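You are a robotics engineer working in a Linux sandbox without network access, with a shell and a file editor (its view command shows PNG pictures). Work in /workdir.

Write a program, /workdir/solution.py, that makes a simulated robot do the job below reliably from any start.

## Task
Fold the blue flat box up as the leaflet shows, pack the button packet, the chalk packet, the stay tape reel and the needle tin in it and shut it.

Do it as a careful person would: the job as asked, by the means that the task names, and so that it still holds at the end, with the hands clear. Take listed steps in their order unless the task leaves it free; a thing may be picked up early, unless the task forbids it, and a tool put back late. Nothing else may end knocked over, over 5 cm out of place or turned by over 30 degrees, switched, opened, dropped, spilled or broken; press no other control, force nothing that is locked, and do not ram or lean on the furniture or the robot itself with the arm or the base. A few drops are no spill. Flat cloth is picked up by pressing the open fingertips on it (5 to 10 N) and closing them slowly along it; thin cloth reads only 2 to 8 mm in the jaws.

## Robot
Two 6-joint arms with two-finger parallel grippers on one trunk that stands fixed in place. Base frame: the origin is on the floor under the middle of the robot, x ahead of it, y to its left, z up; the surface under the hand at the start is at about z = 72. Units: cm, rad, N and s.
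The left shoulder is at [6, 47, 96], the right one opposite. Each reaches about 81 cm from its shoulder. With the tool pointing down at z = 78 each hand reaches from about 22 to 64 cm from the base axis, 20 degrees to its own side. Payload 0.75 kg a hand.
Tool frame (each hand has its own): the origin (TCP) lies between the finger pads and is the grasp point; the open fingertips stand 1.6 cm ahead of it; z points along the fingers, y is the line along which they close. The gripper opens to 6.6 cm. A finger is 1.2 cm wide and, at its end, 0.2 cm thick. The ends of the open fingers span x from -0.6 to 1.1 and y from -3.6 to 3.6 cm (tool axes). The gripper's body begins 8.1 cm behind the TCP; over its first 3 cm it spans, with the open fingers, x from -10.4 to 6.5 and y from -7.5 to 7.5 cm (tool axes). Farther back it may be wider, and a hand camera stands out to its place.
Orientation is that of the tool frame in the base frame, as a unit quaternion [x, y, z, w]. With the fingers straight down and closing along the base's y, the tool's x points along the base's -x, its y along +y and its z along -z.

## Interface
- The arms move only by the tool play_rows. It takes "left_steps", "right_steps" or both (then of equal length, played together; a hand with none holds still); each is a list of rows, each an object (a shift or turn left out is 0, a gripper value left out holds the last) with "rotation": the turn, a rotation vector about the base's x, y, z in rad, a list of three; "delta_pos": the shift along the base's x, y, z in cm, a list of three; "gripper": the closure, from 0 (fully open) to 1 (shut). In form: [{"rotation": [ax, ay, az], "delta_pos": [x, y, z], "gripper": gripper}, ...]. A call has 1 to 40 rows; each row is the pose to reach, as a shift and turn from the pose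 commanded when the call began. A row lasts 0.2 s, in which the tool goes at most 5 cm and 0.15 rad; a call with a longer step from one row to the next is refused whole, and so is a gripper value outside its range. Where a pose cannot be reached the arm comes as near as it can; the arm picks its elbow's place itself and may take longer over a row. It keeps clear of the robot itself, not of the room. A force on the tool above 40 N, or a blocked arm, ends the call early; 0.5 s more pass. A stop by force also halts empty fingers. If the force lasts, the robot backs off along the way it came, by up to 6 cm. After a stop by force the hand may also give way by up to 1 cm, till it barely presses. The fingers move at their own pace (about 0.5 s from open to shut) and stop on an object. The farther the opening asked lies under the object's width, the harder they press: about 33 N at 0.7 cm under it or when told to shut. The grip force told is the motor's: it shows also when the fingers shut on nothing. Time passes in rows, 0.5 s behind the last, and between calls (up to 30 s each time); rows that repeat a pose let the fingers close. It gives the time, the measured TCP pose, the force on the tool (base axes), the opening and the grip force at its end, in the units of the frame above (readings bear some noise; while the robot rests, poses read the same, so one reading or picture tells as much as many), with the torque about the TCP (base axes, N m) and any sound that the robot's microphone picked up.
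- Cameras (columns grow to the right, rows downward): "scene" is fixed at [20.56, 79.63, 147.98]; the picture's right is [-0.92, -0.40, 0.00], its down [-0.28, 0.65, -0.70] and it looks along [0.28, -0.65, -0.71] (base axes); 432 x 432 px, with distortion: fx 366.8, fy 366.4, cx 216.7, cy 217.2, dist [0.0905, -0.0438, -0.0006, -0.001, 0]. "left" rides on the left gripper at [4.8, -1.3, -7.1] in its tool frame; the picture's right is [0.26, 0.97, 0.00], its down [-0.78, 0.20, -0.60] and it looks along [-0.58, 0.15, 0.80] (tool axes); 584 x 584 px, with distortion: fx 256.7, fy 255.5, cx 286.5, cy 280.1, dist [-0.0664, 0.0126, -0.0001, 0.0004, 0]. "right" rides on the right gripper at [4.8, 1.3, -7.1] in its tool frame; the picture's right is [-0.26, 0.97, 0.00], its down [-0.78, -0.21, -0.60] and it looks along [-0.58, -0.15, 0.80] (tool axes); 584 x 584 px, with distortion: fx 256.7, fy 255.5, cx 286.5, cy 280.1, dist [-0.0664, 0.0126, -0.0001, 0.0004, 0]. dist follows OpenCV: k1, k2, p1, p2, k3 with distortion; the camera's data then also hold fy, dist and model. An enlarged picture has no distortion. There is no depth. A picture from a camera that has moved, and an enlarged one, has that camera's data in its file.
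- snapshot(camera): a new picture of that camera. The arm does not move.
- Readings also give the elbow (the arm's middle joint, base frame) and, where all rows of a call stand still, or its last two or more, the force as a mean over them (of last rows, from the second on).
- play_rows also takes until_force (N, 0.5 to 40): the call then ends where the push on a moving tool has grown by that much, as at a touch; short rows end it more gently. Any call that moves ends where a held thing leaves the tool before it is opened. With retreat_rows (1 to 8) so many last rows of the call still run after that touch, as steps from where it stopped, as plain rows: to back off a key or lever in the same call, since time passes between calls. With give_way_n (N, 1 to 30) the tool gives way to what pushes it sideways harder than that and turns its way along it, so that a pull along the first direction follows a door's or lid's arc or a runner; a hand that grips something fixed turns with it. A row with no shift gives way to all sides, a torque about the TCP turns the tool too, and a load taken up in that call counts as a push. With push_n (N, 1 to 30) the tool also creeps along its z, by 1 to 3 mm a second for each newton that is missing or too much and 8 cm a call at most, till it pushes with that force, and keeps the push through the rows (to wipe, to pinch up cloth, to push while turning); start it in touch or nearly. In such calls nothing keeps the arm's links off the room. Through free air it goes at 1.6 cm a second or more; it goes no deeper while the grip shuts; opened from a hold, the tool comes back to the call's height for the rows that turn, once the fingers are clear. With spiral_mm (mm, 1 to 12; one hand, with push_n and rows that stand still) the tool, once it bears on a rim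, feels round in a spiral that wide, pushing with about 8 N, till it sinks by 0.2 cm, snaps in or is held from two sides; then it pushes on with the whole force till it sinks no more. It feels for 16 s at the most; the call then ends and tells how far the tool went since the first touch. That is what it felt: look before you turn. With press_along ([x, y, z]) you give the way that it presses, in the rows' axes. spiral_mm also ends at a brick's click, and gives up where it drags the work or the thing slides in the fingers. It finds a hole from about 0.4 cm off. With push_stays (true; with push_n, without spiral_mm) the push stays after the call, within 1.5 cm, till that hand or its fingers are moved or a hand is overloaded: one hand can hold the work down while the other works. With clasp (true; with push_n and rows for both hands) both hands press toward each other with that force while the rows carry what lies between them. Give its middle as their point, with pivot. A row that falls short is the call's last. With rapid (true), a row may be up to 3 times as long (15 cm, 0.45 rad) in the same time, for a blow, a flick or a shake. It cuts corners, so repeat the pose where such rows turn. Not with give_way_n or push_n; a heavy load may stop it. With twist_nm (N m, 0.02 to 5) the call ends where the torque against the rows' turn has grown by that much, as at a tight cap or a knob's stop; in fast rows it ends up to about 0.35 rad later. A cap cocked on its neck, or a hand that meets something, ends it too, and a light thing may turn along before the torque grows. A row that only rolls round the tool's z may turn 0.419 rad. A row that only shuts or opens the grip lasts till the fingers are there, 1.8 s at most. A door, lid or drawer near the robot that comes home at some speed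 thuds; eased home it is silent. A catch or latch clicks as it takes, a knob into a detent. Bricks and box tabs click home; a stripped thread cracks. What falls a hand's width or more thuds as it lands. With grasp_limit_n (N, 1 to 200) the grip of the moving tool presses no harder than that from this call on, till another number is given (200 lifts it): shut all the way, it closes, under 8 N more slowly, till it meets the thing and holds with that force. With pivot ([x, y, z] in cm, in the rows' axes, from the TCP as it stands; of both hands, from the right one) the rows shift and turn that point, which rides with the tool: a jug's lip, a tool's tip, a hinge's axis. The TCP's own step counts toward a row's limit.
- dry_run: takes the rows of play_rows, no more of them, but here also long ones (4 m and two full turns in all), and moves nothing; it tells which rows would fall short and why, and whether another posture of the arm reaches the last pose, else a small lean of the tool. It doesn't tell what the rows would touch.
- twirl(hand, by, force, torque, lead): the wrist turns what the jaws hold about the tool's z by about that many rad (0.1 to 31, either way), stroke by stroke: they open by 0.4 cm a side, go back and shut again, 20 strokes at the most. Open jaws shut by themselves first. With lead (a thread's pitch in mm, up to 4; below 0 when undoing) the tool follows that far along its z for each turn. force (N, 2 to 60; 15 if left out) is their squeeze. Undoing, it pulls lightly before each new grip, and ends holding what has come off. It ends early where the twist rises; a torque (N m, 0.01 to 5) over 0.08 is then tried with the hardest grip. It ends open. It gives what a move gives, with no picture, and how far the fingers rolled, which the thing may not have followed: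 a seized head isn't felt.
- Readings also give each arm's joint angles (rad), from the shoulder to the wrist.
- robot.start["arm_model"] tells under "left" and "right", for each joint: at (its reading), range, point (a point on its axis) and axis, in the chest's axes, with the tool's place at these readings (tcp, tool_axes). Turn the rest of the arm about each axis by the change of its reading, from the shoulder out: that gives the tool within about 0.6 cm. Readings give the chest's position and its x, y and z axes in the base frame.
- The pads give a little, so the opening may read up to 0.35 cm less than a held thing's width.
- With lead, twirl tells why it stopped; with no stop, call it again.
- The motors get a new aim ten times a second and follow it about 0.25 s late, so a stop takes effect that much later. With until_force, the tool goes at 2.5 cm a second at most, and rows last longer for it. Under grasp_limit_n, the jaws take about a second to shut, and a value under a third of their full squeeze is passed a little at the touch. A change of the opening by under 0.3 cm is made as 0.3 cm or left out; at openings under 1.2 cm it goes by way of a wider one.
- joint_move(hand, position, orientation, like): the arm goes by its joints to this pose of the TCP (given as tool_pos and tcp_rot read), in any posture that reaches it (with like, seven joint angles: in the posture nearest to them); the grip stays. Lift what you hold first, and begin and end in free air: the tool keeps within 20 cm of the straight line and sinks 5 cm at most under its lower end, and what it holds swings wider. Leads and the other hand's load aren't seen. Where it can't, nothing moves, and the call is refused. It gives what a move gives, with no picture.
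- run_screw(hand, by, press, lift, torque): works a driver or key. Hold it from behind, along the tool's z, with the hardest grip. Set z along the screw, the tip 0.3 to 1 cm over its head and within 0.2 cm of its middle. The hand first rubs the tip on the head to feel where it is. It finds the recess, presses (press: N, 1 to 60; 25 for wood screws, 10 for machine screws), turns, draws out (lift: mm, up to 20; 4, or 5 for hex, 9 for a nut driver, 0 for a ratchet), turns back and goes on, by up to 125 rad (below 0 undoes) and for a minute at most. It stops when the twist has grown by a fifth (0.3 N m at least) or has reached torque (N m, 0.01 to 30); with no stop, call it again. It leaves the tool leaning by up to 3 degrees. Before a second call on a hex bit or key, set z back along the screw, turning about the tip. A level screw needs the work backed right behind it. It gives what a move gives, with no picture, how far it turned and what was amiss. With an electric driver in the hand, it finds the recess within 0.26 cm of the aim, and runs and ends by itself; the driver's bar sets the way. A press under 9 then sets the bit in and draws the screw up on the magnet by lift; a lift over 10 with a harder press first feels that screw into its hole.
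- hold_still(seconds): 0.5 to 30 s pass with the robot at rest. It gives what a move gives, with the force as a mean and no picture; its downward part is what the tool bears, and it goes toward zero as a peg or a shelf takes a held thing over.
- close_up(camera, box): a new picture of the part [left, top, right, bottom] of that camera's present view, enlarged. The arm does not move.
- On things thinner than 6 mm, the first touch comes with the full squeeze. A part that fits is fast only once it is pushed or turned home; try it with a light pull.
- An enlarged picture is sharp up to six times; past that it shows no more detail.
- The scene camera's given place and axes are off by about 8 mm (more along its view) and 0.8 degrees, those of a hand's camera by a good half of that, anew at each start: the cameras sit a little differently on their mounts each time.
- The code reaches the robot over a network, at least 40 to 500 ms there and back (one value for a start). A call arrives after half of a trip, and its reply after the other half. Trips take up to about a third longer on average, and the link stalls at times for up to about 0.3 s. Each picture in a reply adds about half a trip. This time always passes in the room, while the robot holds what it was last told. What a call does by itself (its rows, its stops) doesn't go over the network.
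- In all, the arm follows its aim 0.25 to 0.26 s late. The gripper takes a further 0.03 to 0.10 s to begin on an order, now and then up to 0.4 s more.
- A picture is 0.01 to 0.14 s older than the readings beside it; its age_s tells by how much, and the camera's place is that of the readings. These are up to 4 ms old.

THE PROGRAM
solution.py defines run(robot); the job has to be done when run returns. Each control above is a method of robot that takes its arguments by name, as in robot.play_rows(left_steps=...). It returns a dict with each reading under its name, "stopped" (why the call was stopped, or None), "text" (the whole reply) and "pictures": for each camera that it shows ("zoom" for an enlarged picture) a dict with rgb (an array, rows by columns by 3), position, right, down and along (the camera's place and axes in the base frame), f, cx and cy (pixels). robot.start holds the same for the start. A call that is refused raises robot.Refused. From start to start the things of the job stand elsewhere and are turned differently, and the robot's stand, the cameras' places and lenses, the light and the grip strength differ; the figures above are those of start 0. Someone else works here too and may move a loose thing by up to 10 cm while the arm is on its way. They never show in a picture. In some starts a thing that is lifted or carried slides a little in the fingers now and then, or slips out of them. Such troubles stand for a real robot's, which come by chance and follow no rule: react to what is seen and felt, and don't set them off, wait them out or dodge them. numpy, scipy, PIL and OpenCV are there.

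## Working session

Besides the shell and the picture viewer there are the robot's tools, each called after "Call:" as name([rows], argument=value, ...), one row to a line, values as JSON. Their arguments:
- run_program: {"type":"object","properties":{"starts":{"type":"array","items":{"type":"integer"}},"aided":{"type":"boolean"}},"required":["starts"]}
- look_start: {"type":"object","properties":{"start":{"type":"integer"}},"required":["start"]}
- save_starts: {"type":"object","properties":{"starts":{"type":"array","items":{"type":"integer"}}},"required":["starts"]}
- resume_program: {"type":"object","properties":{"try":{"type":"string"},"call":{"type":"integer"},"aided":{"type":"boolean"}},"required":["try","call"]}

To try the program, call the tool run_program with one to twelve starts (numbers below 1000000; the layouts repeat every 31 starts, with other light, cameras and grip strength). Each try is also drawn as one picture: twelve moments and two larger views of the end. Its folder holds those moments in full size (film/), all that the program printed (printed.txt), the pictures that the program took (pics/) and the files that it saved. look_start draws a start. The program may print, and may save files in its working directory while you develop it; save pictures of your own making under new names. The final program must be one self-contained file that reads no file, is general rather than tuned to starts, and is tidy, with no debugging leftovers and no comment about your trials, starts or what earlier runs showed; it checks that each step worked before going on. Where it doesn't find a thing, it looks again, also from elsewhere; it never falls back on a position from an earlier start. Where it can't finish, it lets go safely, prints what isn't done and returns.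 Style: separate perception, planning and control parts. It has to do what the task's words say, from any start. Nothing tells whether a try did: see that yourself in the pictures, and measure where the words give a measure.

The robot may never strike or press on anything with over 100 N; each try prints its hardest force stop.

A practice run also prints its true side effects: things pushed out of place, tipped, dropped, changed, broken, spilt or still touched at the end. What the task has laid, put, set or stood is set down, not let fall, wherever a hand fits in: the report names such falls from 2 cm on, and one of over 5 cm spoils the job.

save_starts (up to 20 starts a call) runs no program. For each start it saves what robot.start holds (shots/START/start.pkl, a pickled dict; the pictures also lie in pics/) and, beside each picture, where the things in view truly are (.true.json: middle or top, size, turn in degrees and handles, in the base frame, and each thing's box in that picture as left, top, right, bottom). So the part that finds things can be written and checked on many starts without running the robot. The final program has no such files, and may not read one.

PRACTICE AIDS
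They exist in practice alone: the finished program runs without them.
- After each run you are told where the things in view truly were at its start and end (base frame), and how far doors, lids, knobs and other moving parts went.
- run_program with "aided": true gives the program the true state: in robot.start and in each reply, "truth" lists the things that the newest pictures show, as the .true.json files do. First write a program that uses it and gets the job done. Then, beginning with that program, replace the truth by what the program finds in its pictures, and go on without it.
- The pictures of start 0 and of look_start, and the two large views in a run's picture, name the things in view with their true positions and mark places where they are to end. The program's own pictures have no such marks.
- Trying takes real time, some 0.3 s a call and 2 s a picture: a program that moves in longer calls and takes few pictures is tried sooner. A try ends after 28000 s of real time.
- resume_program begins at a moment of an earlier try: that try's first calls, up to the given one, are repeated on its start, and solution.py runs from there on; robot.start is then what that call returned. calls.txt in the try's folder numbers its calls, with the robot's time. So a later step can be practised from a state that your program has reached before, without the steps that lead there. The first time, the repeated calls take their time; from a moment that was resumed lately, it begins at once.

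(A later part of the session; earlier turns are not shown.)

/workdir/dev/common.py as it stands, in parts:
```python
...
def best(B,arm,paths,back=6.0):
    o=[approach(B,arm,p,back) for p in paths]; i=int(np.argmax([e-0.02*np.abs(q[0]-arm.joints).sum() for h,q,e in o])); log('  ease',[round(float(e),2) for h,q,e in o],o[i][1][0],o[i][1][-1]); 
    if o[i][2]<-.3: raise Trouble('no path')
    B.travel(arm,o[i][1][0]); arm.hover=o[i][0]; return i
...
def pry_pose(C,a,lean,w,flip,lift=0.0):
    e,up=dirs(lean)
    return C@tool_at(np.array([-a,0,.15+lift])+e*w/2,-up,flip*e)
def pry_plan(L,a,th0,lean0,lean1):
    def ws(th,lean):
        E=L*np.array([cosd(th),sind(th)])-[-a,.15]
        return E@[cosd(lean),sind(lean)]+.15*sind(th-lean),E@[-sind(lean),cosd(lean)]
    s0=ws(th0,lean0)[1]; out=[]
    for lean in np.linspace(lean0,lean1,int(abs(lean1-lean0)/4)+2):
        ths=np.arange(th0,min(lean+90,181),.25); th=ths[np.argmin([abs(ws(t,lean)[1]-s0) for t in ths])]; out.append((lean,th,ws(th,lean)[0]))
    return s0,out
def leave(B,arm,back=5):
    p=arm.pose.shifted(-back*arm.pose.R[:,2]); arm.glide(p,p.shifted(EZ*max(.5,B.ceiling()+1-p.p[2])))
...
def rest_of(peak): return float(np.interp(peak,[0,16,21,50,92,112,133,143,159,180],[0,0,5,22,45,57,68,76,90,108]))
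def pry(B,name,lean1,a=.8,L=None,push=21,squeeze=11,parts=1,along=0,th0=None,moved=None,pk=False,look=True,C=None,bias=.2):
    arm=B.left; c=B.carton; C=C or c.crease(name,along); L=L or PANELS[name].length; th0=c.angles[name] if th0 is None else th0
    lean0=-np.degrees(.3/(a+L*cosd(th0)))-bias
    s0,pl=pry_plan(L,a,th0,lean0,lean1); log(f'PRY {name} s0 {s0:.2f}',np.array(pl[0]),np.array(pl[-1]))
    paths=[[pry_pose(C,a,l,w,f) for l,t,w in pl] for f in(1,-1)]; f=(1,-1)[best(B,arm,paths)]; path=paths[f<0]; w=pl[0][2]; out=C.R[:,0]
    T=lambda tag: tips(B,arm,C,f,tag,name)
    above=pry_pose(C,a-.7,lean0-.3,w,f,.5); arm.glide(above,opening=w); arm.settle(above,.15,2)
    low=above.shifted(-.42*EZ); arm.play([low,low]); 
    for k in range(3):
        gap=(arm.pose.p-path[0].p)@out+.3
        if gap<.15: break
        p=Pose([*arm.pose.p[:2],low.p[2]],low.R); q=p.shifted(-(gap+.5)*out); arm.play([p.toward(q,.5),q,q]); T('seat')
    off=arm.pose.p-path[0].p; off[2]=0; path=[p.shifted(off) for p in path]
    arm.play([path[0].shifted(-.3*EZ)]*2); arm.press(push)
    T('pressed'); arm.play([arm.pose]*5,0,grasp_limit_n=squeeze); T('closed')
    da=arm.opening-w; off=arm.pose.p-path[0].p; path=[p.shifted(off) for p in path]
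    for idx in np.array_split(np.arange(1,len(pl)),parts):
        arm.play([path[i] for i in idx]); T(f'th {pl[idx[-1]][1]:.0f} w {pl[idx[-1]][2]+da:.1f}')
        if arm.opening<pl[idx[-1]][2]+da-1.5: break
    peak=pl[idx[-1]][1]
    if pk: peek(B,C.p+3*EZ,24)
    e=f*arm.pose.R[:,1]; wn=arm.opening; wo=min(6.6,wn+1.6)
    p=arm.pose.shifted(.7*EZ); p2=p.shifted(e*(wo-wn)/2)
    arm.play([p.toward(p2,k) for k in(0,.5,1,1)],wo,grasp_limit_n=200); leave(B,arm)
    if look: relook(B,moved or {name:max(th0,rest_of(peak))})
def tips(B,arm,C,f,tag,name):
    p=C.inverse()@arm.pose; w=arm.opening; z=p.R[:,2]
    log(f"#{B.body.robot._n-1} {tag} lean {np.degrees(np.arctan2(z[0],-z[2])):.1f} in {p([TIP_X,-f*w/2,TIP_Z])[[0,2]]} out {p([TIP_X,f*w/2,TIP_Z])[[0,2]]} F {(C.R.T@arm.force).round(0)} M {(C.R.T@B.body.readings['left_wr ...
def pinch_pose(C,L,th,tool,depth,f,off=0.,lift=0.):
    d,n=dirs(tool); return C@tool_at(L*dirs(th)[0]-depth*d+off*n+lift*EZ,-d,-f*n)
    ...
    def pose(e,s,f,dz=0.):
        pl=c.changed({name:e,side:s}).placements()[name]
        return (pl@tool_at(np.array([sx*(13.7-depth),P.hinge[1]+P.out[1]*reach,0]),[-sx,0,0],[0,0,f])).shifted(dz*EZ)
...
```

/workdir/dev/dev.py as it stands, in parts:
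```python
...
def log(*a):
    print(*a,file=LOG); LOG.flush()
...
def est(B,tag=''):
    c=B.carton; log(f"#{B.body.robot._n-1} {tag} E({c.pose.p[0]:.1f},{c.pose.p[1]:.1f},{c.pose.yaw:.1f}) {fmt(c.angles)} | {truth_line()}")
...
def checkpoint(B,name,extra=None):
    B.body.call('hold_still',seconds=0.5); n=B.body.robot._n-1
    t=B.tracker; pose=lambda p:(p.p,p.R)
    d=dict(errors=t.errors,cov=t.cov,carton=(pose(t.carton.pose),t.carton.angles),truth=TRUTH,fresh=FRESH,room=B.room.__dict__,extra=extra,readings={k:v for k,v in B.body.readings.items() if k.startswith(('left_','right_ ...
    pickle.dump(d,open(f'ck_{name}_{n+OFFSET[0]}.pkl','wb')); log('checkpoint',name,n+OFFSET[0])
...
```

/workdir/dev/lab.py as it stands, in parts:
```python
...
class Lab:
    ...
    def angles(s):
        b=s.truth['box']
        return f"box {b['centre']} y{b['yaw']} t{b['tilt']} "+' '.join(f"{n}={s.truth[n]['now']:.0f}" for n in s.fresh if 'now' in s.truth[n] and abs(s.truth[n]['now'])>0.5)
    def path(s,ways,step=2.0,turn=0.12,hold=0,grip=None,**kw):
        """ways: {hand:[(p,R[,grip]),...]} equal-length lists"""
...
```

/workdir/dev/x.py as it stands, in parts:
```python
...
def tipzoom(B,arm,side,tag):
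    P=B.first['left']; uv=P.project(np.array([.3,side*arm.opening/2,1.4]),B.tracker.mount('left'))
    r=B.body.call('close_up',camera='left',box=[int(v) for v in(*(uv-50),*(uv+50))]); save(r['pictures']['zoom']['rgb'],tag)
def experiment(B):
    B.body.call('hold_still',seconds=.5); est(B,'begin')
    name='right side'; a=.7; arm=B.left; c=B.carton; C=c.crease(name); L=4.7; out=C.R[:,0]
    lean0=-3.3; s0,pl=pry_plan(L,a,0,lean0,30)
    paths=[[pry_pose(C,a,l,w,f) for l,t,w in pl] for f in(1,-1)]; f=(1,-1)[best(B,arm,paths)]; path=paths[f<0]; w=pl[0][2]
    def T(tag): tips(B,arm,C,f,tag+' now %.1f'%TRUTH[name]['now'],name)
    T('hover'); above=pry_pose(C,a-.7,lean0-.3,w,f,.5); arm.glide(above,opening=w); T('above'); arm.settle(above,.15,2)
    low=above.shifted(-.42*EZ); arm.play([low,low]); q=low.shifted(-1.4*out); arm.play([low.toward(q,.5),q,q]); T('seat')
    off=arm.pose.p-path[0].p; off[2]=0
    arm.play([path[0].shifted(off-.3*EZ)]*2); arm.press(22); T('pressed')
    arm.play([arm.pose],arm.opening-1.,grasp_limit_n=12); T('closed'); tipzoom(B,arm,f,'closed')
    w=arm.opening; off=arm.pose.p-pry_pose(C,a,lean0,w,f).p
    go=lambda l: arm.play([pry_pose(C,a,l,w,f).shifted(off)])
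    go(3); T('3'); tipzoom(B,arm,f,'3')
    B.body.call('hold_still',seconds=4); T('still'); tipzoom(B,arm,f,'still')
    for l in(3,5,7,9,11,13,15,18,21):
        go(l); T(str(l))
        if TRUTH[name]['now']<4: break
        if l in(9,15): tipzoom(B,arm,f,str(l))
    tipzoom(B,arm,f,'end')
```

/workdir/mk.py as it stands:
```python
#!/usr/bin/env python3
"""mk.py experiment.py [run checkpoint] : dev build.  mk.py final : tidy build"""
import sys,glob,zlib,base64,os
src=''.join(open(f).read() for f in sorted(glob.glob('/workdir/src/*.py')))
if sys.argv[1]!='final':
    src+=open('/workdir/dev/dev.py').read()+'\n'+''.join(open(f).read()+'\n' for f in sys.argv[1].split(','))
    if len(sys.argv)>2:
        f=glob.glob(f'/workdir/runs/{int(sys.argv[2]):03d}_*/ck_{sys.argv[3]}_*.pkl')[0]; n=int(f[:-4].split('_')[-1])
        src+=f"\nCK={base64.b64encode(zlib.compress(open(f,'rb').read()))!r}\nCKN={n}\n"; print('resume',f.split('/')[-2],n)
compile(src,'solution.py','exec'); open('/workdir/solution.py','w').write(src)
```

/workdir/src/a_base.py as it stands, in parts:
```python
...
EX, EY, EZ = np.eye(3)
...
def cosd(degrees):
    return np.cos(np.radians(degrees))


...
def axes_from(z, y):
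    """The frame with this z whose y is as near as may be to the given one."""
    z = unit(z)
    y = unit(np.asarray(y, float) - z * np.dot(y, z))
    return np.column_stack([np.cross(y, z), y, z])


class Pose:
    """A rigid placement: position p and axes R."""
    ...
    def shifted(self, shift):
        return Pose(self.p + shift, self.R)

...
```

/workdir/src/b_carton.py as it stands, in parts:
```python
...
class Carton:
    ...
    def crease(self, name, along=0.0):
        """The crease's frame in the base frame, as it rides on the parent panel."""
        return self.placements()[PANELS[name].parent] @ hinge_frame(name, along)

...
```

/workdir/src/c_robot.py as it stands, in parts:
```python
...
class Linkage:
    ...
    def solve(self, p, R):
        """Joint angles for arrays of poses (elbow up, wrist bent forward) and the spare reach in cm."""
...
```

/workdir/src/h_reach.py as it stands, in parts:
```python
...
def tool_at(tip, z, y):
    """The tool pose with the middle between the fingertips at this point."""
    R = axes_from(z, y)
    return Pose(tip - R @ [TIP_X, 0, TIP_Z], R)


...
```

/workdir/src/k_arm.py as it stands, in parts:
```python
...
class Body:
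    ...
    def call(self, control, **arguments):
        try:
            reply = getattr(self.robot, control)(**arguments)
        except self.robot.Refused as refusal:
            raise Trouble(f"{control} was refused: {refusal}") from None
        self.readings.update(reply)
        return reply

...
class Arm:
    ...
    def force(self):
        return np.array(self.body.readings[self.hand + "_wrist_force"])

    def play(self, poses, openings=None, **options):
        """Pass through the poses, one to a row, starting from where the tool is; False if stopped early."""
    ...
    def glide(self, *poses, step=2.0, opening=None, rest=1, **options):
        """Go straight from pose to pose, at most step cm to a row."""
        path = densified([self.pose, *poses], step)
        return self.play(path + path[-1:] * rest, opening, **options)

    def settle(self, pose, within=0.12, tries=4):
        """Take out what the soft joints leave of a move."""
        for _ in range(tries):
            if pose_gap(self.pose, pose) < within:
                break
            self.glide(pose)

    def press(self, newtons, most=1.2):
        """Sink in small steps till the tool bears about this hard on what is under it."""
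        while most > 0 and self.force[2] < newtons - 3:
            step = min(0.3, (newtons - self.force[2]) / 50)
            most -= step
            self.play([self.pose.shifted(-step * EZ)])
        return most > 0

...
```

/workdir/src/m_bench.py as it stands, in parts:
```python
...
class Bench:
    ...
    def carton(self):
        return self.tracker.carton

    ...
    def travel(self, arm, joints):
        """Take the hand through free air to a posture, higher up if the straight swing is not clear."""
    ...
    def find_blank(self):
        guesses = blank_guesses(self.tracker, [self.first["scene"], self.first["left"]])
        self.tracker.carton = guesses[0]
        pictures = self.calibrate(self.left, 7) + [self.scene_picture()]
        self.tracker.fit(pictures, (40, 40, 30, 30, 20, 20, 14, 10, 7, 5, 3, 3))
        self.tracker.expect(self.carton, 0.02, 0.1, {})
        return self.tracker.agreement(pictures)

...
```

View /workdir/tmp/s.png

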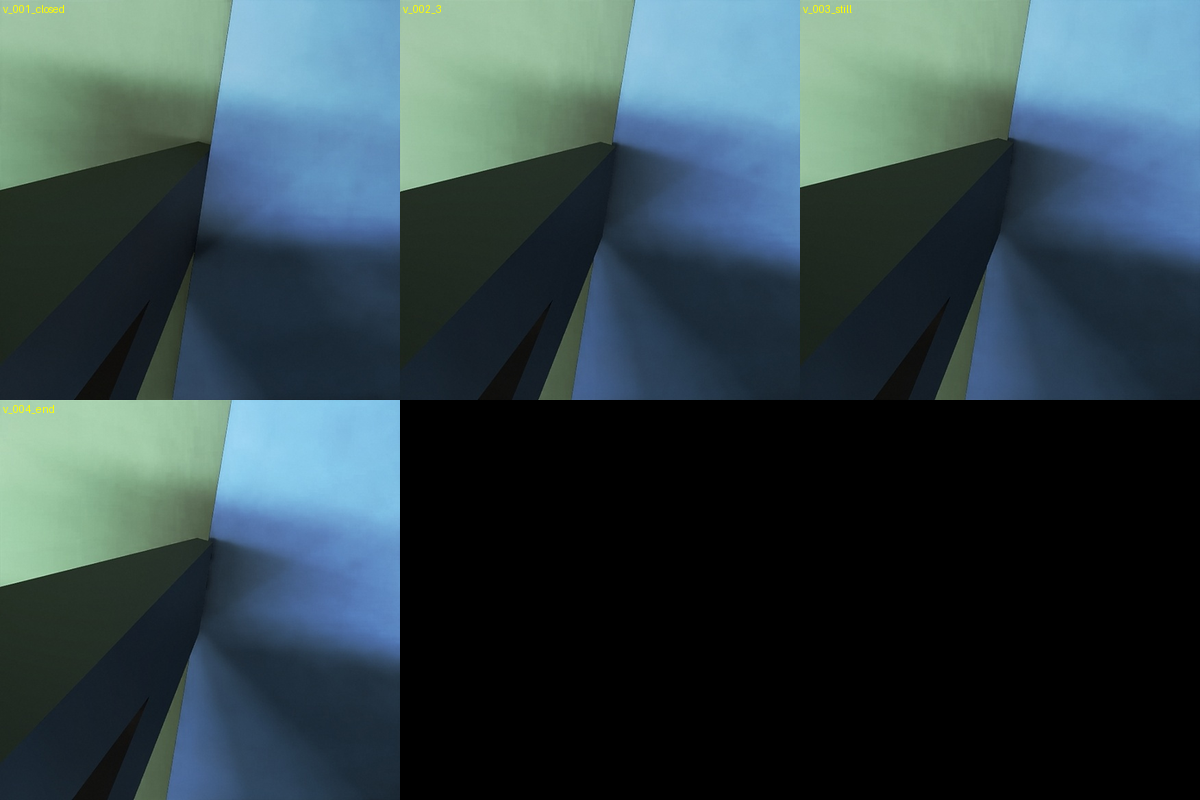

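```bash
cd /workdir && python3 - <<'E'
s=open('dev/x.py').read()
a=s.index("    T('hover')"); b=s.index("    w=arm.opening; off")
s=s[:a]+'''    w+=.5; above=pry_pose(C,a,-2,w,f,.4); arm.glide(above,opening=w); arm.settle(above,.15,2); T('above')
    arm.play([above.shifted(-.7*EZ)]*2); arm.press(20); T('pressed')
    arm.play([arm.pose],arm.opening-1.5,grasp_limit_n=4); T('touch')
    w=arm.opening; off=arm.pose.p-pry_pose(C,a,-2,w,f).p
    arm.play([pry_pose(C,a,-3.8,w,f).shifted(off)]); T('down')
    arm.play([arm.pose],arm.opening-1.,grasp_limit_n=12); T('closed'); tipzoom(B,arm,f,'closed')
'''+s[b:]
open('dev/x.py','w').write(s)
E
./mk.py dev/common.py,dev/x.py 20 carried
```

```text
resume 020_start19 82
```

Call:
resume_program(try="020_start19", call=82, aided=true)

```text
start 19: the program ran to its end; ended at 147 s after 28 calls; force stops 0; side effects: trim box is still touched; picture: runs/023_start19/film.png
truly, at the start (base frame, cm): blue flat box middle [36.4, 19.9, 72.1], turned -59.0 degrees; button packet middle [41.5, -10.7, 73.6], turned -169.0 degrees; blue flat box inside top [36.5, 20.0, 72.3], turned -59.0 degrees; chalk packet middle [34.7, -20.9, 73.6], turned -169.0 degrees; stay tape reel middle [33.0, -12.4, 73.6], turned -169.0 degrees; needle tin middle [43.2, -19.2, 73.6], turned -169.0 degrees; blue flat box right side middle [42.2, 10.0, 72.1], turned to 0.0 degrees (shut 90.0, open 0.0); blue flat box front wall middle [28.0, 14.9, 72.1], turned to -0.0 degrees (shut 90.0, open 0.0); blue flat box back wall middle [44.8, 24.9, 72.1], turned to -0.0 degrees (shut 90.0, open 0.0); blue flat box right back ear middle [50.6, 15.0, 72.1], turned to 0.0 degrees (shut 90.0, open 0.0); blue flat box right front ear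 middle [33.6, 4.9, 72.1], turned to -0.0 degrees (shut 90.0, open 0.0); blue flat box wall top middle [25.6, 13.5, 72.1], turned to -0.0 degrees (shut 90.0, open 0.0); blue flat box left side middle [30.5, 29.8, 72.1], turned to 0.0 degrees (shut 90.0, open 0.0); blue flat box inner wall middle [23.4, 12.2, 72.1], turned to 0.0 degrees (shut 90.0, open 0.0); blue flat box left back ear middle [38.9, 34.7, 72.1], turned to 0.0 degrees (shut 90.0, open 0.0); blue flat box left front ear middle [21.9, 24.7, 72.1], turned to -0.0 degrees (shut 90.0, open 0.0)
truly, at the end (base frame, cm): blue flat box middle [39.9, 29.7, 72.1], turned -95.0 degrees; button packet middle [41.5, -10.7, 73.6], turned -169.0 degrees; blue flat box inside top [40.1, 29.7, 72.3], turned -95.0 degrees; chalk packet middle [34.7, -20.9, 73.6], turned -169.0 degrees; stay tape reel middle [33.0, -12.4, 73.6], turned -169.0 degrees; needle tin middle [43.2, -19.2, 73.6], turned -169.0 degrees; blue flat box right side middle [39.0, 18.2, 72.3], turned to 3.3 degrees (shut 90.0, open 0.0); blue flat box right back ear middle [48.6, 17.4, 72.3], turned to 0.4 degrees (shut 90.0, open 0.0); blue flat box right front ear middle [29.0, 19.0, 72.3], turned to 0.3 degrees (shut 90.0, open 0.0); blue flat box back wall middle [49.6, 28.9, 72.1], turned to 0.0 degrees (shut 90.0, open 0.0); blue flat box front wall middle [30.2, 30.5, 72.2], turned to 0.0 degrees (shut 90.0, open 0.0); blue flat box wall top middle [27.5, 30.7, 72.2], turned to 0.0 degrees (shut 90.0, open 0.0); blue flat box inner wall middle [24.8, 30.9, 72.2], turned to 0.0 degrees (shut 90.0, open 0.0); blue flat box right lid wing middle [58.3, 17.6, 72.2], turned to 1.1 degrees (shut 90.0, open 0.0); blue flat box left side middle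 [40.7, 39.7, 74.3], turned to 68.3 degrees (shut 90.0, open 0.0); blue flat box lid middle [58.9, 28.1, 72.2], turned to 0.1 degrees (shut 90.0, open 0.0)
truly, parts that move: blue flat box right side turns from 90 (shut) to 0 (open) degrees: 0 at the start, 0 to 19 on the way, 3.3 at the end; blue flat box front wall turns from 90 (shut) to 0 (open) degrees: -0 at the start, -0 to -0 on the way, 0 at the end; blue flat box back wall turns from 90 (shut) to 0 (open) degrees: -0 at the start, -0 to -0 on the way, 0 at the end; blue flat box right back ear turns from 90 (shut) to 0 (open) degrees: 0 at the start, 0 to 0.4 on the way, 0.4 at the end; blue flat box right front ear turns from 90 (shut) to 0 (open) degrees: -0 at the start, -0 to 0.3 on the way, 0.3 at the end; blue flat box wall top turns from 90 (shut) to 0 (open) degrees: -0 at the start, -0 to -0 on the way, 0 at the end; blue flat box left side turns from 90 (shut) to 0 (open) degrees: 0 at the start, 0 to 68.3 on the way, 68.3 at the end; blue flat box inner wall turns from 90 (shut) to 0 (open) degrees: 0 at the start, 0 to 0 on the way, 0 at the end
```

```bash
cd /workdir && ./sheet.py v_ -s 330 -c 3
```

```text
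#1 begin E(40.0,30.0,-95.1) LS=69 | T(39.8,29.9,-95) LS=68
  ease [-1.6, 0.99] [ 0.73  0.53  1.67 -0.06  0.97  0.67] [ 0.46  0.6   1.96  0.96  0.6  -0.45]
#5 above now 1.0 lean -2.0 in [-0.76  0.4 ] out [5.13 0.2 ] F [2. 1. 1.] M 0.03 w 5.9 g 0 | T(39.8,29.9,-95) LS=68
#9 pressed now 1.0 lean -2.1 in [-0.79  0.26] out [5.15 0.05] F [-3. -8. 20.] M 0.48 w 5.94 g 1 | T(39.8,29.9,-95) LS=68
#10 touch now 1.0 lean -2.3 in [-0.71  0.25] out [4.76 0.03] F [-3. -5. 19.] M 0.74 w 5.48 g 3 | T(39.9,29.8,-95) LS=68
#11 down now 0.1 lean -3.1 in [-0.7   0.25] out [ 4.75 -0.05] F [-4. -9. 18.] M -0.11 w 5.46 g 3 | T(39.9,29.8,-95) LS=68
#12 closed now 0.0 lean -3.3 in [-0.21  0.24] out [ 4.74 -0.05] F [-0. -3. 18.] M 0.20 w 4.96 g 10 | T(39.9,29.8,-95) LS=68
#14 3 now 6.1 lean 2.3 in [-0.19  0.26] out [4.77 0.47] F [-2. -3. 20.] M 0.77 w 4.96 g 10 | T(39.9,29.8,-95) LS=68 RS=6
#16 still now 6.8 lean 3.0 in [-0.14  0.25] out [4.77 0.51] F [-1. -2. 19.] M 0.70 w 4.92 g 10 | T(39.9,29.7,-95) LS=68 RS=7
#18 3 now 6.8 lean 3.0 in [-0.14  0.26] out [4.77 0.52] F [-1. -2. 19.] M 0.73 w 4.92 g 11 | T(39.9,29.7,-95) LS=68 RS=7
#19 5 now 8.6 lean 4.8 in [-0.12  0.28] out [4.78 0.68] F [-0.  0. 18.] M 0.70 w 4.92 g 10 | T(39.9,29.7,-95) LS=68 RS=9
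#20 7 now 11.3 lean 7.2 in [-0.13  0.29] out [4.75 0.9 ] F [ 0. -0. 19.] M 0.73 w 4.92 g 10 | T(39.9,29.7,-95) LS=68 RS=11
#21 9 now 13.2 lean 9.1 in [-0.13  0.31] out [4.73 1.08] F [-0.  2. 18.] M 0.69 w 4.92 g 10 | T(39.9,29.7,-95) LS=68 RS=13
#23 11 now 15.6 lean 11.4 in [-0.12  0.29] out [4.68 1.26] F [ 0.  2. 18.] M 0.70 w 4.9 g 10 | T(39.9,29.7,-95) LS=68 RS=16
#24 13 now 17.3 lean 13.2 in [-0.11  0.3 ] out [4.64 1.41] F [ 1.  3. 17.] M 0.62 w 4.88 g 10 | T(39.9,29.7,-95) LS=68 RS=17
#25 15 now 19.0 lean 14.8 in [-0.14  0.29] out [4.57 1.54] F [ 2.  3. 17.] M 0.57 w 4.88 g 9 | T(39.9,29.7,-95) LS=68 RS=19
#27 18 now 3.3 lean 18.1 in [-0.03  0.3 ] out [4.14 1.66] F [ 2.  4. 15.] M 0.29 w 4.38 g 0 | T(39.9,29.7,-95) LS=68 RS=3
end #28 clock 147.1 real 51

/workdir/runs/023_start19 6
```

View /workdir/tmp/s.png

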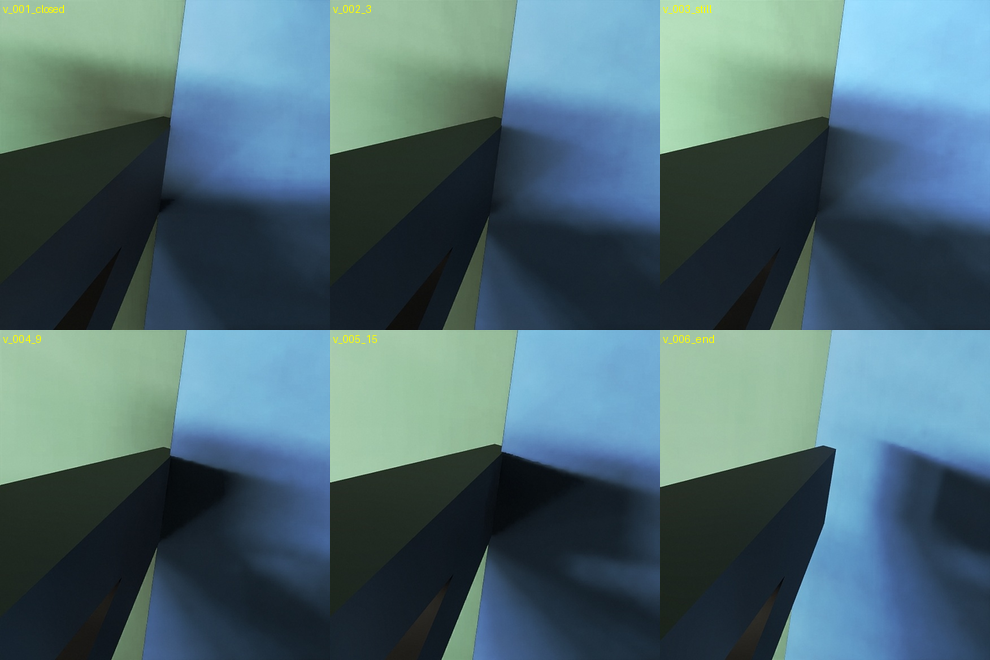

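```bash
cd /workdir
cat > dev/x.py <<'E'
DRAW=False
def slide_test(B,C,press):
    arm=B.left; p=C@tool_at(np.array([0,0,.15]),-EZ,EX*B.f)
    arm.glide(p.shifted(.5*EZ),opening=5.,grasp_limit_n=200); arm.settle(p.shifted(.4*EZ),.1,2); f0=arm.force[2]; arm.play([p.shifted(-.2*EZ)]*2); arm.press(press); out=[]
    for lim in(3,5,7,9,11,13,15,18):
        arm.play([arm.pose],3.2,grasp_limit_n=lim); out.append((lim,arm.opening,round(B.body.readings['left_grip_force'],1),round(arm.force[2]),round((C.R.T@B.body.readings['left_wrist_torque'])[1],2)))
        if arm.opening<3.8: break
    log('press',press,'f0',round(f0),[tuple(float(v) for v in o) for o in out]); arm.glide(arm.pose.shifted(1.5*EZ))
def experiment(B):
    arm=B.left; C=B.carton.pose@Pose([2,0,0])
    B.f=(1,-1)[best(B,arm,[[C@tool_at(np.array([0,0,1.]),-EZ,EX*f)] for f in(1,-1)])]
    slide_test(B,C,16); slide_test(B,C,31)
    leave(B,arm)
    name='left side'; C=B.carton.crease(name); th=B.carton.angles[name]
    ths=[th,60,52,45,52,60,70,80,90,100,110,100,90,80,70]
    paths=[[pinch_pose(C,4.7,t,t,2.,f,0,.5*(i>0)) for i,t in enumerate(ths)] for f in(1,-1)]; f=(1,-1)[best(B,arm,paths)]; path=paths[f<0]
    arm.glide(arm.hover,path[0],opening=2.6,grasp_limit_n=200); arm.play([path[0]],0); out=[]
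    for p in path[1:]:
        arm.glide(p,rest=2); out.append(f"{TRUTH[name]['now']:.0f}:{(C.R.T@B.body.readings['left_wrist_torque'])[1]:.2f}/{arm.force[2]:.0f}")
    log(' '.join(out),'g',B.body.readings['left_grip_force'],arm.opening)
E
./mk.py dev/common.py,dev/x.py 20 carried
```

```text
resume 020_start19 82
```

Call:
resume_program(try="020_start19", call=82, aided=true)

```text
start 19: the program ran to its end; ended at 171 s after 39 calls; force stops 0; side effects: trim box left side is still touched; picture: runs/024_start19/film.png
truly, at the start (base frame, cm): blue flat box middle [36.4, 19.9, 72.1], turned -59.0 degrees; button packet middle [41.5, -10.7, 73.6], turned -169.0 degrees; blue flat box inside top [36.5, 20.0, 72.3], turned -59.0 degrees; chalk packet middle [34.7, -20.9, 73.6], turned -169.0 degrees; stay tape reel middle [33.0, -12.4, 73.6], turned -169.0 degrees; needle tin middle [43.2, -19.2, 73.6], turned -169.0 degrees; blue flat box right side middle [42.2, 10.0, 72.1], turned to 0.0 degrees (shut 90.0, open 0.0); blue flat box front wall middle [28.0, 14.9, 72.1], turned to -0.0 degrees (shut 90.0, open 0.0); blue flat box back wall middle [44.8, 24.9, 72.1], turned to -0.0 degrees (shut 90.0, open 0.0); blue flat box right back ear middle [50.6, 15.0, 72.1], turned to 0.0 degrees (shut 90.0, open 0.0); blue flat box right front ear middle [33.6, 4.9, 72.1], turned to -0.0 degrees (shut 90.0, open 0.0); blue flat box wall top middle [25.6, 13.5, 72.1], turned to -0.0 degrees (shut 90.0, open 0.0); blue flat box left side middle [30.5, 29.8, 72.1], turned to 0.0 degrees (shut 90.0, open 0.0); blue flat box inner wall middle [23.4, 12.2, 72.1], turned to 0.0 degrees (shut 90.0, open 0.0); blue flat box left back ear middle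 [38.9, 34.7, 72.1], turned to 0.0 degrees (shut 90.0, open 0.0); blue flat box left front ear middle [21.9, 24.7, 72.1], turned to -0.0 degrees (shut 90.0, open 0.0)
truly, at the end (base frame, cm): blue flat box middle [39.7, 29.9, 72.2], turned -95.0 degrees; button packet middle [41.5, -10.7, 73.6], turned -169.0 degrees; blue flat box inside top [39.9, 29.9, 72.3], turned -95.0 degrees; chalk packet middle [34.7, -20.9, 73.6], turned -169.0 degrees; stay tape reel middle [33.0, -12.4, 73.6], turned -169.0 degrees; needle tin middle [43.2, -19.2, 73.6], turned -169.0 degrees; blue flat box left side middle [40.6, 40.1, 74.3], turned to 64.3 degrees (shut 90.0, open 0.0); blue flat box left front ear middle [30.7, 41.0, 74.2], turned to -1.2 degrees (shut 90.0, open 0.0); blue flat box back wall middle [49.5, 29.1, 72.2], turned to 0.0 degrees (shut 90.0, open 0.0); blue flat box front wall middle [30.0, 30.8, 72.2], turned to 0.1 degrees (shut 90.0, open 0.0); blue flat box wall top middle [27.3, 31.0, 72.2], turned to 0.0 degrees (shut 90.0, open 0.0); blue flat box left lid wing middle [59.9, 38.7, 72.2], turned to 0.1 degrees (shut 90.0, open 0.0); blue flat box inner wall middle [24.7, 31.3, 72.2], turned to 0.0 degrees (shut 90.0, open 0.0); blue flat box lid middle [58.7, 28.3, 72.2], turned to 0.1 degrees (shut 90.0, open 0.0); blue flat box right side middle [38.7, 18.5, 72.2], turned to 1.0 degrees (shut 90.0, open 0.0); blue flat box right back ear middle [48.4, 17.6, 72.2], turned to 0.3 degrees (shut 90.0, open 0.0)
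truly, parts that move: blue flat box right side turns from 90 (shut) to 0 (open) degrees: 0 at the start, 0 to 1 on the way, 1 at the end; blue flat box front wall turns from 90 (shut) to 0 (open) degrees: -0 at the start, -0 to 0.1 on the way, 0.1 at the end; blue flat box back wall turns from 90 (shut) to 0 (open) degrees: -0 at the start, -0 to -0 on the way, 0 at the end; blue flat box right back ear turns from 90 (shut) to 0 (open) degrees: 0 at the start, 0 to 0.4 on the way, 0.3 at the end; blue flat box right front ear turns from 90 (shut) to 0 (open) degrees: -0 at the start, -0 to 0.3 on the way, 0.3 at the end; blue flat box wall top turns from 90 (shut) to 0 (open) degrees: -0 at the start, -0 to -0 on the way, 0 at the end; blue flat box left side turns from 90 (shut) to 0 (open) degrees: 0 at the start, 0 to 108.6 on the way, 64.3 at the end; blue flat box inner wall turns from 90 (shut) to 0 (open) degrees: 0 at the start, 0 to 0 on the way, 0 at the end
```

```bash
cd /workdir && ./sheet.py v_ -s 330 -c 3
```

```text
  ease [0.65, 1.0] [ 0.51  0.4   1.92 -0.    0.82  0.42] [ 0.51  0.55  1.93 -0.    0.66  0.42]
press 16 f0 2 [(3.0, 3.56, 2.0, 14.0, -0.03)]
press 31 f0 -1 [(3.0, 4.76, 2.4, 29.0, 0.81), (5.0, 4.14, 3.1, 30.0, 0.92), (7.0, 3.4, 3.3, 27.0, 0.52)]
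  ease [0.99, -1.64] [-0.08  0.34  2.05  0.48  0.88 -0.5 ] [-0.01  0.47  2.07  0.54  0.72 -0.53]
54:0.20/21 42:0.25/16 38:0.22/9 40:0.49/5 50:0.42/6 58:0.43/9 67:0.37/12 78:0.33/14 97:0.25/18 109:0.20/21 99:0.05/22 80:0.30/20 71:0.27/16 64:0.17/15 g 23.3 0.28
end #39 clock 170.8 real 80

/workdir/runs/024_start19 0
```

```bash
cd /workdir && python3 - <<'E'
s=open('dev/common.py').read()
a=s.index("    lean0=-np.degrees(.3/(a+L"); b=s.index("    peak=pl[idx[-1]][1]")
s=s[:a]+'''    lean0=-np.degrees(.3/(a+L*cosd(th0)))
    s0,pl=pry_plan(L,a,th0,lean0,lean1); log(f'PRY {name} s0 {s0:.2f}')
    paths=[[pry_pose(C,a,l,w,f) for l,t,w in pl] for f in(1,-1)]; f=(1,-1)[best(B,arm,paths)]; path=paths[f<0]; w=pl[0][2]+.45; out=C.R[:,0]
    T=lambda tag: tips(B,arm,C,f,tag,name)
    above=pry_pose(C,a,lean0+1,w,f,.4); arm.glide(above,opening=w,grasp_limit_n=200); arm.settle(above,.15,2)
    arm.play([above.shifted(-.7*EZ)]*2); arm.press(push-5)
    arm.play([arm.pose],arm.opening-1.5,grasp_limit_n=4)
    w=arm.opening; off=arm.pose.p-pry_pose(C,a,lean0+1,w,f).p
    arm.play([pry_pose(C,a,l,w,f).shifted(off-dz*EZ) for l,dz in((lean0-.8,0),(lean0-.8,0),(lean0-.8,0),(lean0+.2,.1))])
    arm.play([arm.pose],arm.opening-1.6,grasp_limit_n=squeeze); T('closed')
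    da=arm.opening-pl[0][2]; off=arm.pose.p-path[0].p; path=[p.shifted(off) for p in path]
    for idx in np.array_split(np.arange(1,len(pl)),parts):
        arm.play([path[i] for i in idx]); T(f'th {pl[idx[-1]][1]:.0f} w {pl[idx[-1]][2]+da:.1f}')
        if B.body.readings['left_grip_force']<2: break
'''+s[b:]
s=s.replace("def pry(B,name,lean1,a=.8,L=None,push=21,squeeze=11","def pry(B,name,lean1,a=.6,L=None,push=26,squeeze=12")
s=s.replace("log('  ease',[round(float(e),2) for h,q,e in o],o[i][1][0],o[i][1][-1]); ","log('  ease',[round(float(e),2) for h,q,e in o]) if o[i][2]<.5 else 0")
s=s.replace("if o[i][2]<-.3: raise","if o[i][2]<-.1: raise")
s+='''
def startup(B):
    B.travel(B.right,B.right.linkage.solve(np.array([30,-42,102.]),axes_from(-EZ,EY))[0])
    log(B.find_blank()); est(B,'found'); checkpoint(B,'found')
'''
open('dev/common.py','w').write(s)
E
cat > dev/x.py <<'E'
DRAW=False
def experiment(B):
    startup(B)
    for name in('left side','right side'):
        try:
            for k in range(2):
                if B.carton.angles[name]<15: pry(B,name,40,parts=3)
        except Trouble as t: log(t)
    checkpoint(B,'pried')
E
./mk.py dev/common.py,dev/x.py
```

```text
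(no output)
```

Call:
run_program(starts=[2,7,17], aided=true)

```text
start 2: the program ran to its end; ended at 84 s after 50 calls; force stops 0; side effects: none; picture: runs/025_start2/film.png
truly, at the start (base frame, cm): blue flat box middle [41.7, 26.8, 72.1], turned -20.0 degrees; button packet middle [40.3, -6.9, 73.6], turned -166.0 degrees; blue flat box inside top [41.8, 27.0, 72.3], turned -20.0 degrees; chalk packet middle [33.9, -17.3, 73.6], turned -166.0 degrees; stay tape reel middle [31.9, -8.9, 73.6], turned -166.0 degrees; needle tin middle [42.3, -15.3, 73.6], turned -166.0 degrees; blue flat box inner wall middle [36.6, 12.6, 72.1], turned to 0.0 degrees (shut 90.0, open 0.0); blue flat box wall top middle [37.5, 15.1, 72.1], turned to -0.0 degrees (shut 90.0, open 0.0); blue flat box front wall middle [38.4, 17.6, 72.1], turned to -0.0 degrees (shut 90.0, open 0.0); trimmings board middle [37.1, -12.1, 72.4], turned -166.0 degrees; blue flat box left front ear middle [27.5, 21.3, 72.1], turned to -0.0 degrees (shut 90.0, open 0.0); blue flat box right front ear middle [49.2, 13.5, 72.1], turned to -0.0 degrees (shut 90.0, open 0.0); blue flat box left side middle [30.9, 30.7, 72.1], turned to 0.0 degrees (shut 90.0, open 0.0); blue flat box right side middle [52.6, 22.9, 72.1], turned to 0.0 degrees (shut 90.0, open 0.0); blue flat box back wall middle [45.1, 36.0, 72.1], turned to -0.0 degrees (shut 90.0, open 0.0); blue flat box left back ear middle [34.2, 39.8, 72.1], turned to 0.0 degrees (shut 90.0, open 0.0)
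truly, at the end (base frame, cm): blue flat box middle [42.1, 26.5, 72.1], turned -20.0 degrees; button packet middle [40.3, -6.9, 73.6], turned -166.0 degrees; blue flat box inside top [42.2, 26.6, 72.3], turned -20.0 degrees; chalk packet middle [33.9, -17.3, 73.6], turned -166.0 degrees; stay tape reel middle [31.9, -8.9, 73.6], turned -166.0 degrees; needle tin middle [42.3, -15.3, 73.6], turned -166.0 degrees; blue flat box left front ear middle [28.0, 21.1, 73.0], turned to 0.0 degrees (shut 90.0, open 0.0); blue flat box left side middle [31.5, 30.4, 73.0], turned to 21.6 degrees (shut 90.0, open 0.0); blue flat box wall top middle [37.8, 14.8, 72.2], turned to -0.0 degrees (shut 90.0, open 0.0); blue flat box front wall middle [38.7, 17.3, 72.2], turned to 0.1 degrees (shut 90.0, open 0.0); blue flat box inner wall middle [36.9, 12.3, 72.2], turned to -0.0 degrees (shut 90.0, open 0.0); blue flat box left back ear middle [34.9, 39.5, 73.0], turned to 0.0 degrees (shut 90.0, open 0.0); blue flat box right front ear middle [49.5, 13.1, 72.2], turned to 0.2 degrees (shut 90.0, open 0.0); blue flat box back wall middle [45.5, 35.7, 72.2], turned to 0.1 degrees (shut 90.0, open 0.0); blue flat box right side middle [52.9, 22.5, 72.2], turned to 0.0 degrees (shut 90.0, open 0.0); blue flat box right back ear middle [56.3, 31.6, 72.2], turned to 0.0 degrees (shut 90.0, open 0.0)
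truly, parts that move: blue flat box inner wall turns from 90 (shut) to 0 (open) degrees: 0 at the start, 0 to 0 on the way, -0 at the end; blue flat box wall top turns from 90 (shut) to 0 (open) degrees: -0 at the start, -0 to -0 on the way, -0 at the end; blue flat box front wall turns from 90 (shut) to 0 (open) degrees: -0 at the start, -0 to 0.1 on the way, 0.1 at the end; blue flat box left front ear turns from 90 (shut) to 0 (open) degrees: -0 at the start, -0 to -0 on the way, 0 at the end; blue flat box right front ear turns from 90 (shut) to 0 (open) degrees: -0 at the start, -0 to 0.2 on the way, 0.2 at the end; blue flat box left side turns from 90 (shut) to 0 (open) degrees: 0 at the start, 0 to 52.1 on the way, 21.6 at the end; blue flat box right side turns from 90 (shut) to 0 (open) degrees: 0 at the start, 0 to 0 on the way, 0 at the end; blue flat box back wall turns from 90 (shut) to 0 (open) degrees: -0 at the start, -0 to 0.1 on the way, 0.1 at the end

start 7: the program ran to its end; ended at 151 s after 77 calls; force stops 0; side effects: none; picture: runs/025_start7/film.png
truly, at the start (base frame, cm): blue flat box middle [35.7, 26.9, 72.1], turned -66.0 degrees; button packet middle [38.6, -11.1, 73.6], turned -164.0 degrees; blue flat box inside top [35.9, 26.9, 72.3], turned -66.0 degrees; chalk packet middle [32.7, -21.7, 73.6], turned -164.0 degrees; stay tape reel middle [30.3, -13.5, 73.6], turned -164.0 degrees; needle tin middle [40.9, -19.4, 73.6], turned -164.0 degrees; trimmings board middle [35.6, -16.4, 72.4], turned -164.0 degrees; blue flat box right side middle [40.5, 16.4, 72.1], turned to 0.0 degrees (shut 90.0, open 0.0); blue flat box right front ear middle [31.4, 12.3, 72.1], turned to -0.0 degrees (shut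 90.0, open 0.0); blue flat box right back ear middle [49.3, 20.4, 72.1], turned to 0.0 degrees (shut 90.0, open 0.0); blue flat box front wall middle [26.8, 22.8, 72.1], turned to -0.0 degrees (shut 90.0, open 0.0); blue flat box wall top middle [24.4, 21.7, 72.1], turned to -0.0 degrees (shut 90.0, open 0.0); blue flat box back wall middle [44.7, 30.9, 72.1], turned to -0.0 degrees (shut 90.0, open 0.0); blue flat box inner wall middle [22.0, 20.6, 72.1], turned to 0.0 degrees (shut 90.0, open 0.0); blue flat box right lid wing middle [57.7, 25.3, 72.1], turned to 0.0 degrees (shut 90.0, open 0.0); blue flat box left side middle [31.0, 37.4, 72.1], turned to 0.0 degrees (shut 90.0, open 0.0)
truly, at the end (base frame, cm): blue flat box middle [36.2, 26.2, 72.2], turned -67.0 degrees; button packet middle [38.6, -11.1, 73.6], turned -164.0 degrees; blue flat box inside top [36.4, 26.3, 72.3], turned -67.0 degrees; chalk packet middle [32.7, -21.7, 73.6], turned -164.0 degrees; stay tape reel middle [30.3, -13.5, 73.6], turned -164.0 degrees; needle tin middle [40.9, -19.4, 73.6], turned -164.0 degrees; blue flat box front wall middle [27.3, 22.3, 72.2], turned to 0.0 degrees (shut 90.0, open 0.0); blue flat box wall top middle [24.8, 21.3, 72.2], turned to -0.0 degrees (shut 90.0, open 0.0); blue flat box inner wall middle [22.4, 20.2, 72.2], turned to -0.0 degrees (shut 90.0, open 0.0); blue flat box right front ear middle [31.6, 11.7, 72.2], turned to 0.0 degrees (shut 90.0, open 0.0); blue flat box right side middle [40.8, 15.6, 72.2], turned to 0.0 degrees (shut 90.0, open 0.0); blue flat box left front ear middle [22.5, 32.8, 72.3], turned to 0.0 degrees (shut 90.0, open 0.0); blue flat box left side middle [31.7, 36.8, 72.3], turned to 4.2 degrees (shut 90.0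, open 0.0); blue flat box back wall middle [45.2, 30.1, 72.2], turned to -0.0 degrees (shut 90.0, open 0.0); blue flat box right back ear middle [49.7, 19.5, 72.2], turned to 0.1 degrees (shut 90.0, open 0.0); blue flat box left back ear middle [40.6, 40.6, 72.3], turned to 0.1 degrees (shut 90.0, open 0.0)
truly, parts that move: blue flat box right side turns from 90 (shut) to 0 (open) degrees: 0 at the start, 0 to 0.2 on the way, 0 at the end; blue flat box right front ear turns from 90 (shut) to 0 (open) degrees: -0 at the start, -0 to -0 on the way, 0 at the end; blue flat box right back ear turns from 90 (shut) to 0 (open) degrees: 0 at the start, 0 to 0.1 on the way, 0.1 at the end; blue flat box front wall turns from 90 (shut) to 0 (open) degrees: -0 at the start, -0 to 0.1 on the way, 0 at the end; blue flat box wall top turns from 90 (shut) to 0 (open) degrees: -0 at the start, -0 to -0 on the way, -0 at the end; blue flat box back wall turns from 90 (shut) to 0 (open) degrees: -0 at the start, -0 to -0 on the way, -0 at the end; blue flat box inner wall turns from 90 (shut) to 0 (open) degrees: 0 at the start, 0 to 0 on the way, -0 at the end; blue flat box right lid wing turns from 90 (shut) to 0 (open) degrees: 0 at the start, 0 to 0 on the way, 0 at the end

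start 17: the program ran to its end; ended at 153 s after 93 calls; force stops 0; side effects: none; picture: runs/025_start17/film.png
truly, at the start (base frame, cm): blue flat box middle [41.4, 20.6, 72.1], turned -23.0 degrees; button packet middle [41.0, -6.8, 73.6], turned -93.0 degrees; blue flat box inside top [41.5, 20.8, 72.3], turned -23.0 degrees; chalk packet middle [49.1, -15.9, 73.6], turned -93.0 degrees; stay tape reel middle [40.5, -15.4, 73.6], turned -93.0 degrees; needle tin middle [49.6, -7.3, 73.6], turned -93.0 degrees; trimmings board middle [45.1, -11.4, 72.4], turned -93.0 degrees; blue flat box inner wall middle [35.5, 6.7, 72.1], turned to 0.0 degrees (shut 90.0, open 0.0); blue flat box front wall middle [37.6, 11.6, 72.1], turned to -0.0 degrees (shut 90.0, open 0.0); blue flat box wall top middle [36.5, 9.2, 72.1], turned to -0.0 degrees (shut 90.0, open 0.0); blue flat box left front ear middle [26.9, 16.0, 72.1], turned to -0.0 degrees (shut 90.0, open 0.0); blue flat box right front ear middle [48.1, 6.9, 72.1], turned to -0.0 degrees (shut 90.0, open 0.0); blue flat box left side middle [30.9, 25.2, 72.1], turned to 0.0 degrees (shut 90.0, open 0.0); work basket middle [59.5, -38.0, 76.5], turned 0.0 degrees; beige shorts middle [61.6, -37.3, 75.7], its own corners (two of the hem, then the upper outer ends) [[62.6, -32.8, 72.5], [49.6, -33.7, 72.5], [49.8, -44.1, 73.0], [64.6, -46.7, 72.6]], the middle of its top edge [54.0, -39.4, 72.5], 18% lying open; blue flat box right side middle [52.0, 16.1, 72.1], turned to 0.0 degrees (shut 90.0, open 0.0)
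truly, at the end (base frame, cm): blue flat box middle [43.0, 19.7, 72.2], turned -24.0 degrees; button packet middle [41.0, -6.8, 73.6], turned -93.0 degrees; blue flat box inside top [43.1, 19.8, 72.3], turned -24.0 degrees; chalk packet middle [49.1, -15.9, 73.6], turned -93.0 degrees; stay tape reel middle [40.5, -15.4, 73.6], turned -93.0 degrees; needle tin middle [49.6, -7.3, 73.6], turned -93.0 degrees; blue flat box front wall middle [39.1, 10.7, 72.2], turned to 0.1 degrees (shut 90.0, open 0.0); blue flat box wall top middle [38.0, 8.3, 72.2], turned to -0.0 degrees (shut 90.0, open 0.0); blue flat box inner wall middle [36.9, 5.8, 72.2], turned to -0.0 degrees (shut 90.0, open 0.0); blue flat box right front ear middle [49.5, 5.9, 72.2], turned to 0.2 degrees (shut 90.0, open 0.0); blue flat box left front ear middle [28.7, 15.1, 73.1], turned to 0.0 degrees (shut 90.0, open 0.0); blue flat box right side middle [53.6, 15.0, 72.2], turned to 0.1 degrees (shut 90.0, open 0.0); blue flat box left side middle [32.7, 24.2, 73.1], turned to 23.6 degrees (shut 90.0, open 0.0); blue flat box back wall middle [47.0, 28.6, 72.2], turned to 0.0 degrees (shut 90.0, open 0.0); blue flat box right back ear middle [57.5, 23.9, 72.2], turned to 0.0 degrees (shut 90.0, open 0.0); blue flat box left back ear middle [36.6, 33.1, 73.1], turned to 0.0 degrees (shut 90.0, open 0.0)
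truly, parts that move: blue flat box inner wall turns from 90 (shut) to 0 (open) degrees: 0 at the start, 0 to 0 on the way, -0 at the end; blue flat box front wall turns from 90 (shut) to 0 (open) degrees: -0 at the start, -0 to 0.1 on the way, 0.1 at the end; blue flat box wall top turns from 90 (shut) to 0 (open) degrees: -0 at the start, -0 to -0 on the way, -0 at the end; blue flat box left front ear turns from 90 (shut) to 0 (open) degrees: -0 at the start, -0 to -0 on the way, 0 at the end; blue flat box right front ear turns from 90 (shut) to 0 (open) degrees: -0 at the start, -0 to 0.2 on the way, 0.2 at the end; blue flat box left side turns from 90 (shut) to 0 (open) degrees: 0 at the start, 0 to 53.9 on the way, 23.6 at the end; blue flat box right side turns from 90 (shut) to 0 (open) degrees: 0 at the start, 0 to 0.9 on the way, 0.1 at the end; blue flat box back wall turns from 90 (shut) to 0 (open) degrees: -0 at the start, -0 to -0 on the way, 0 at the end
```

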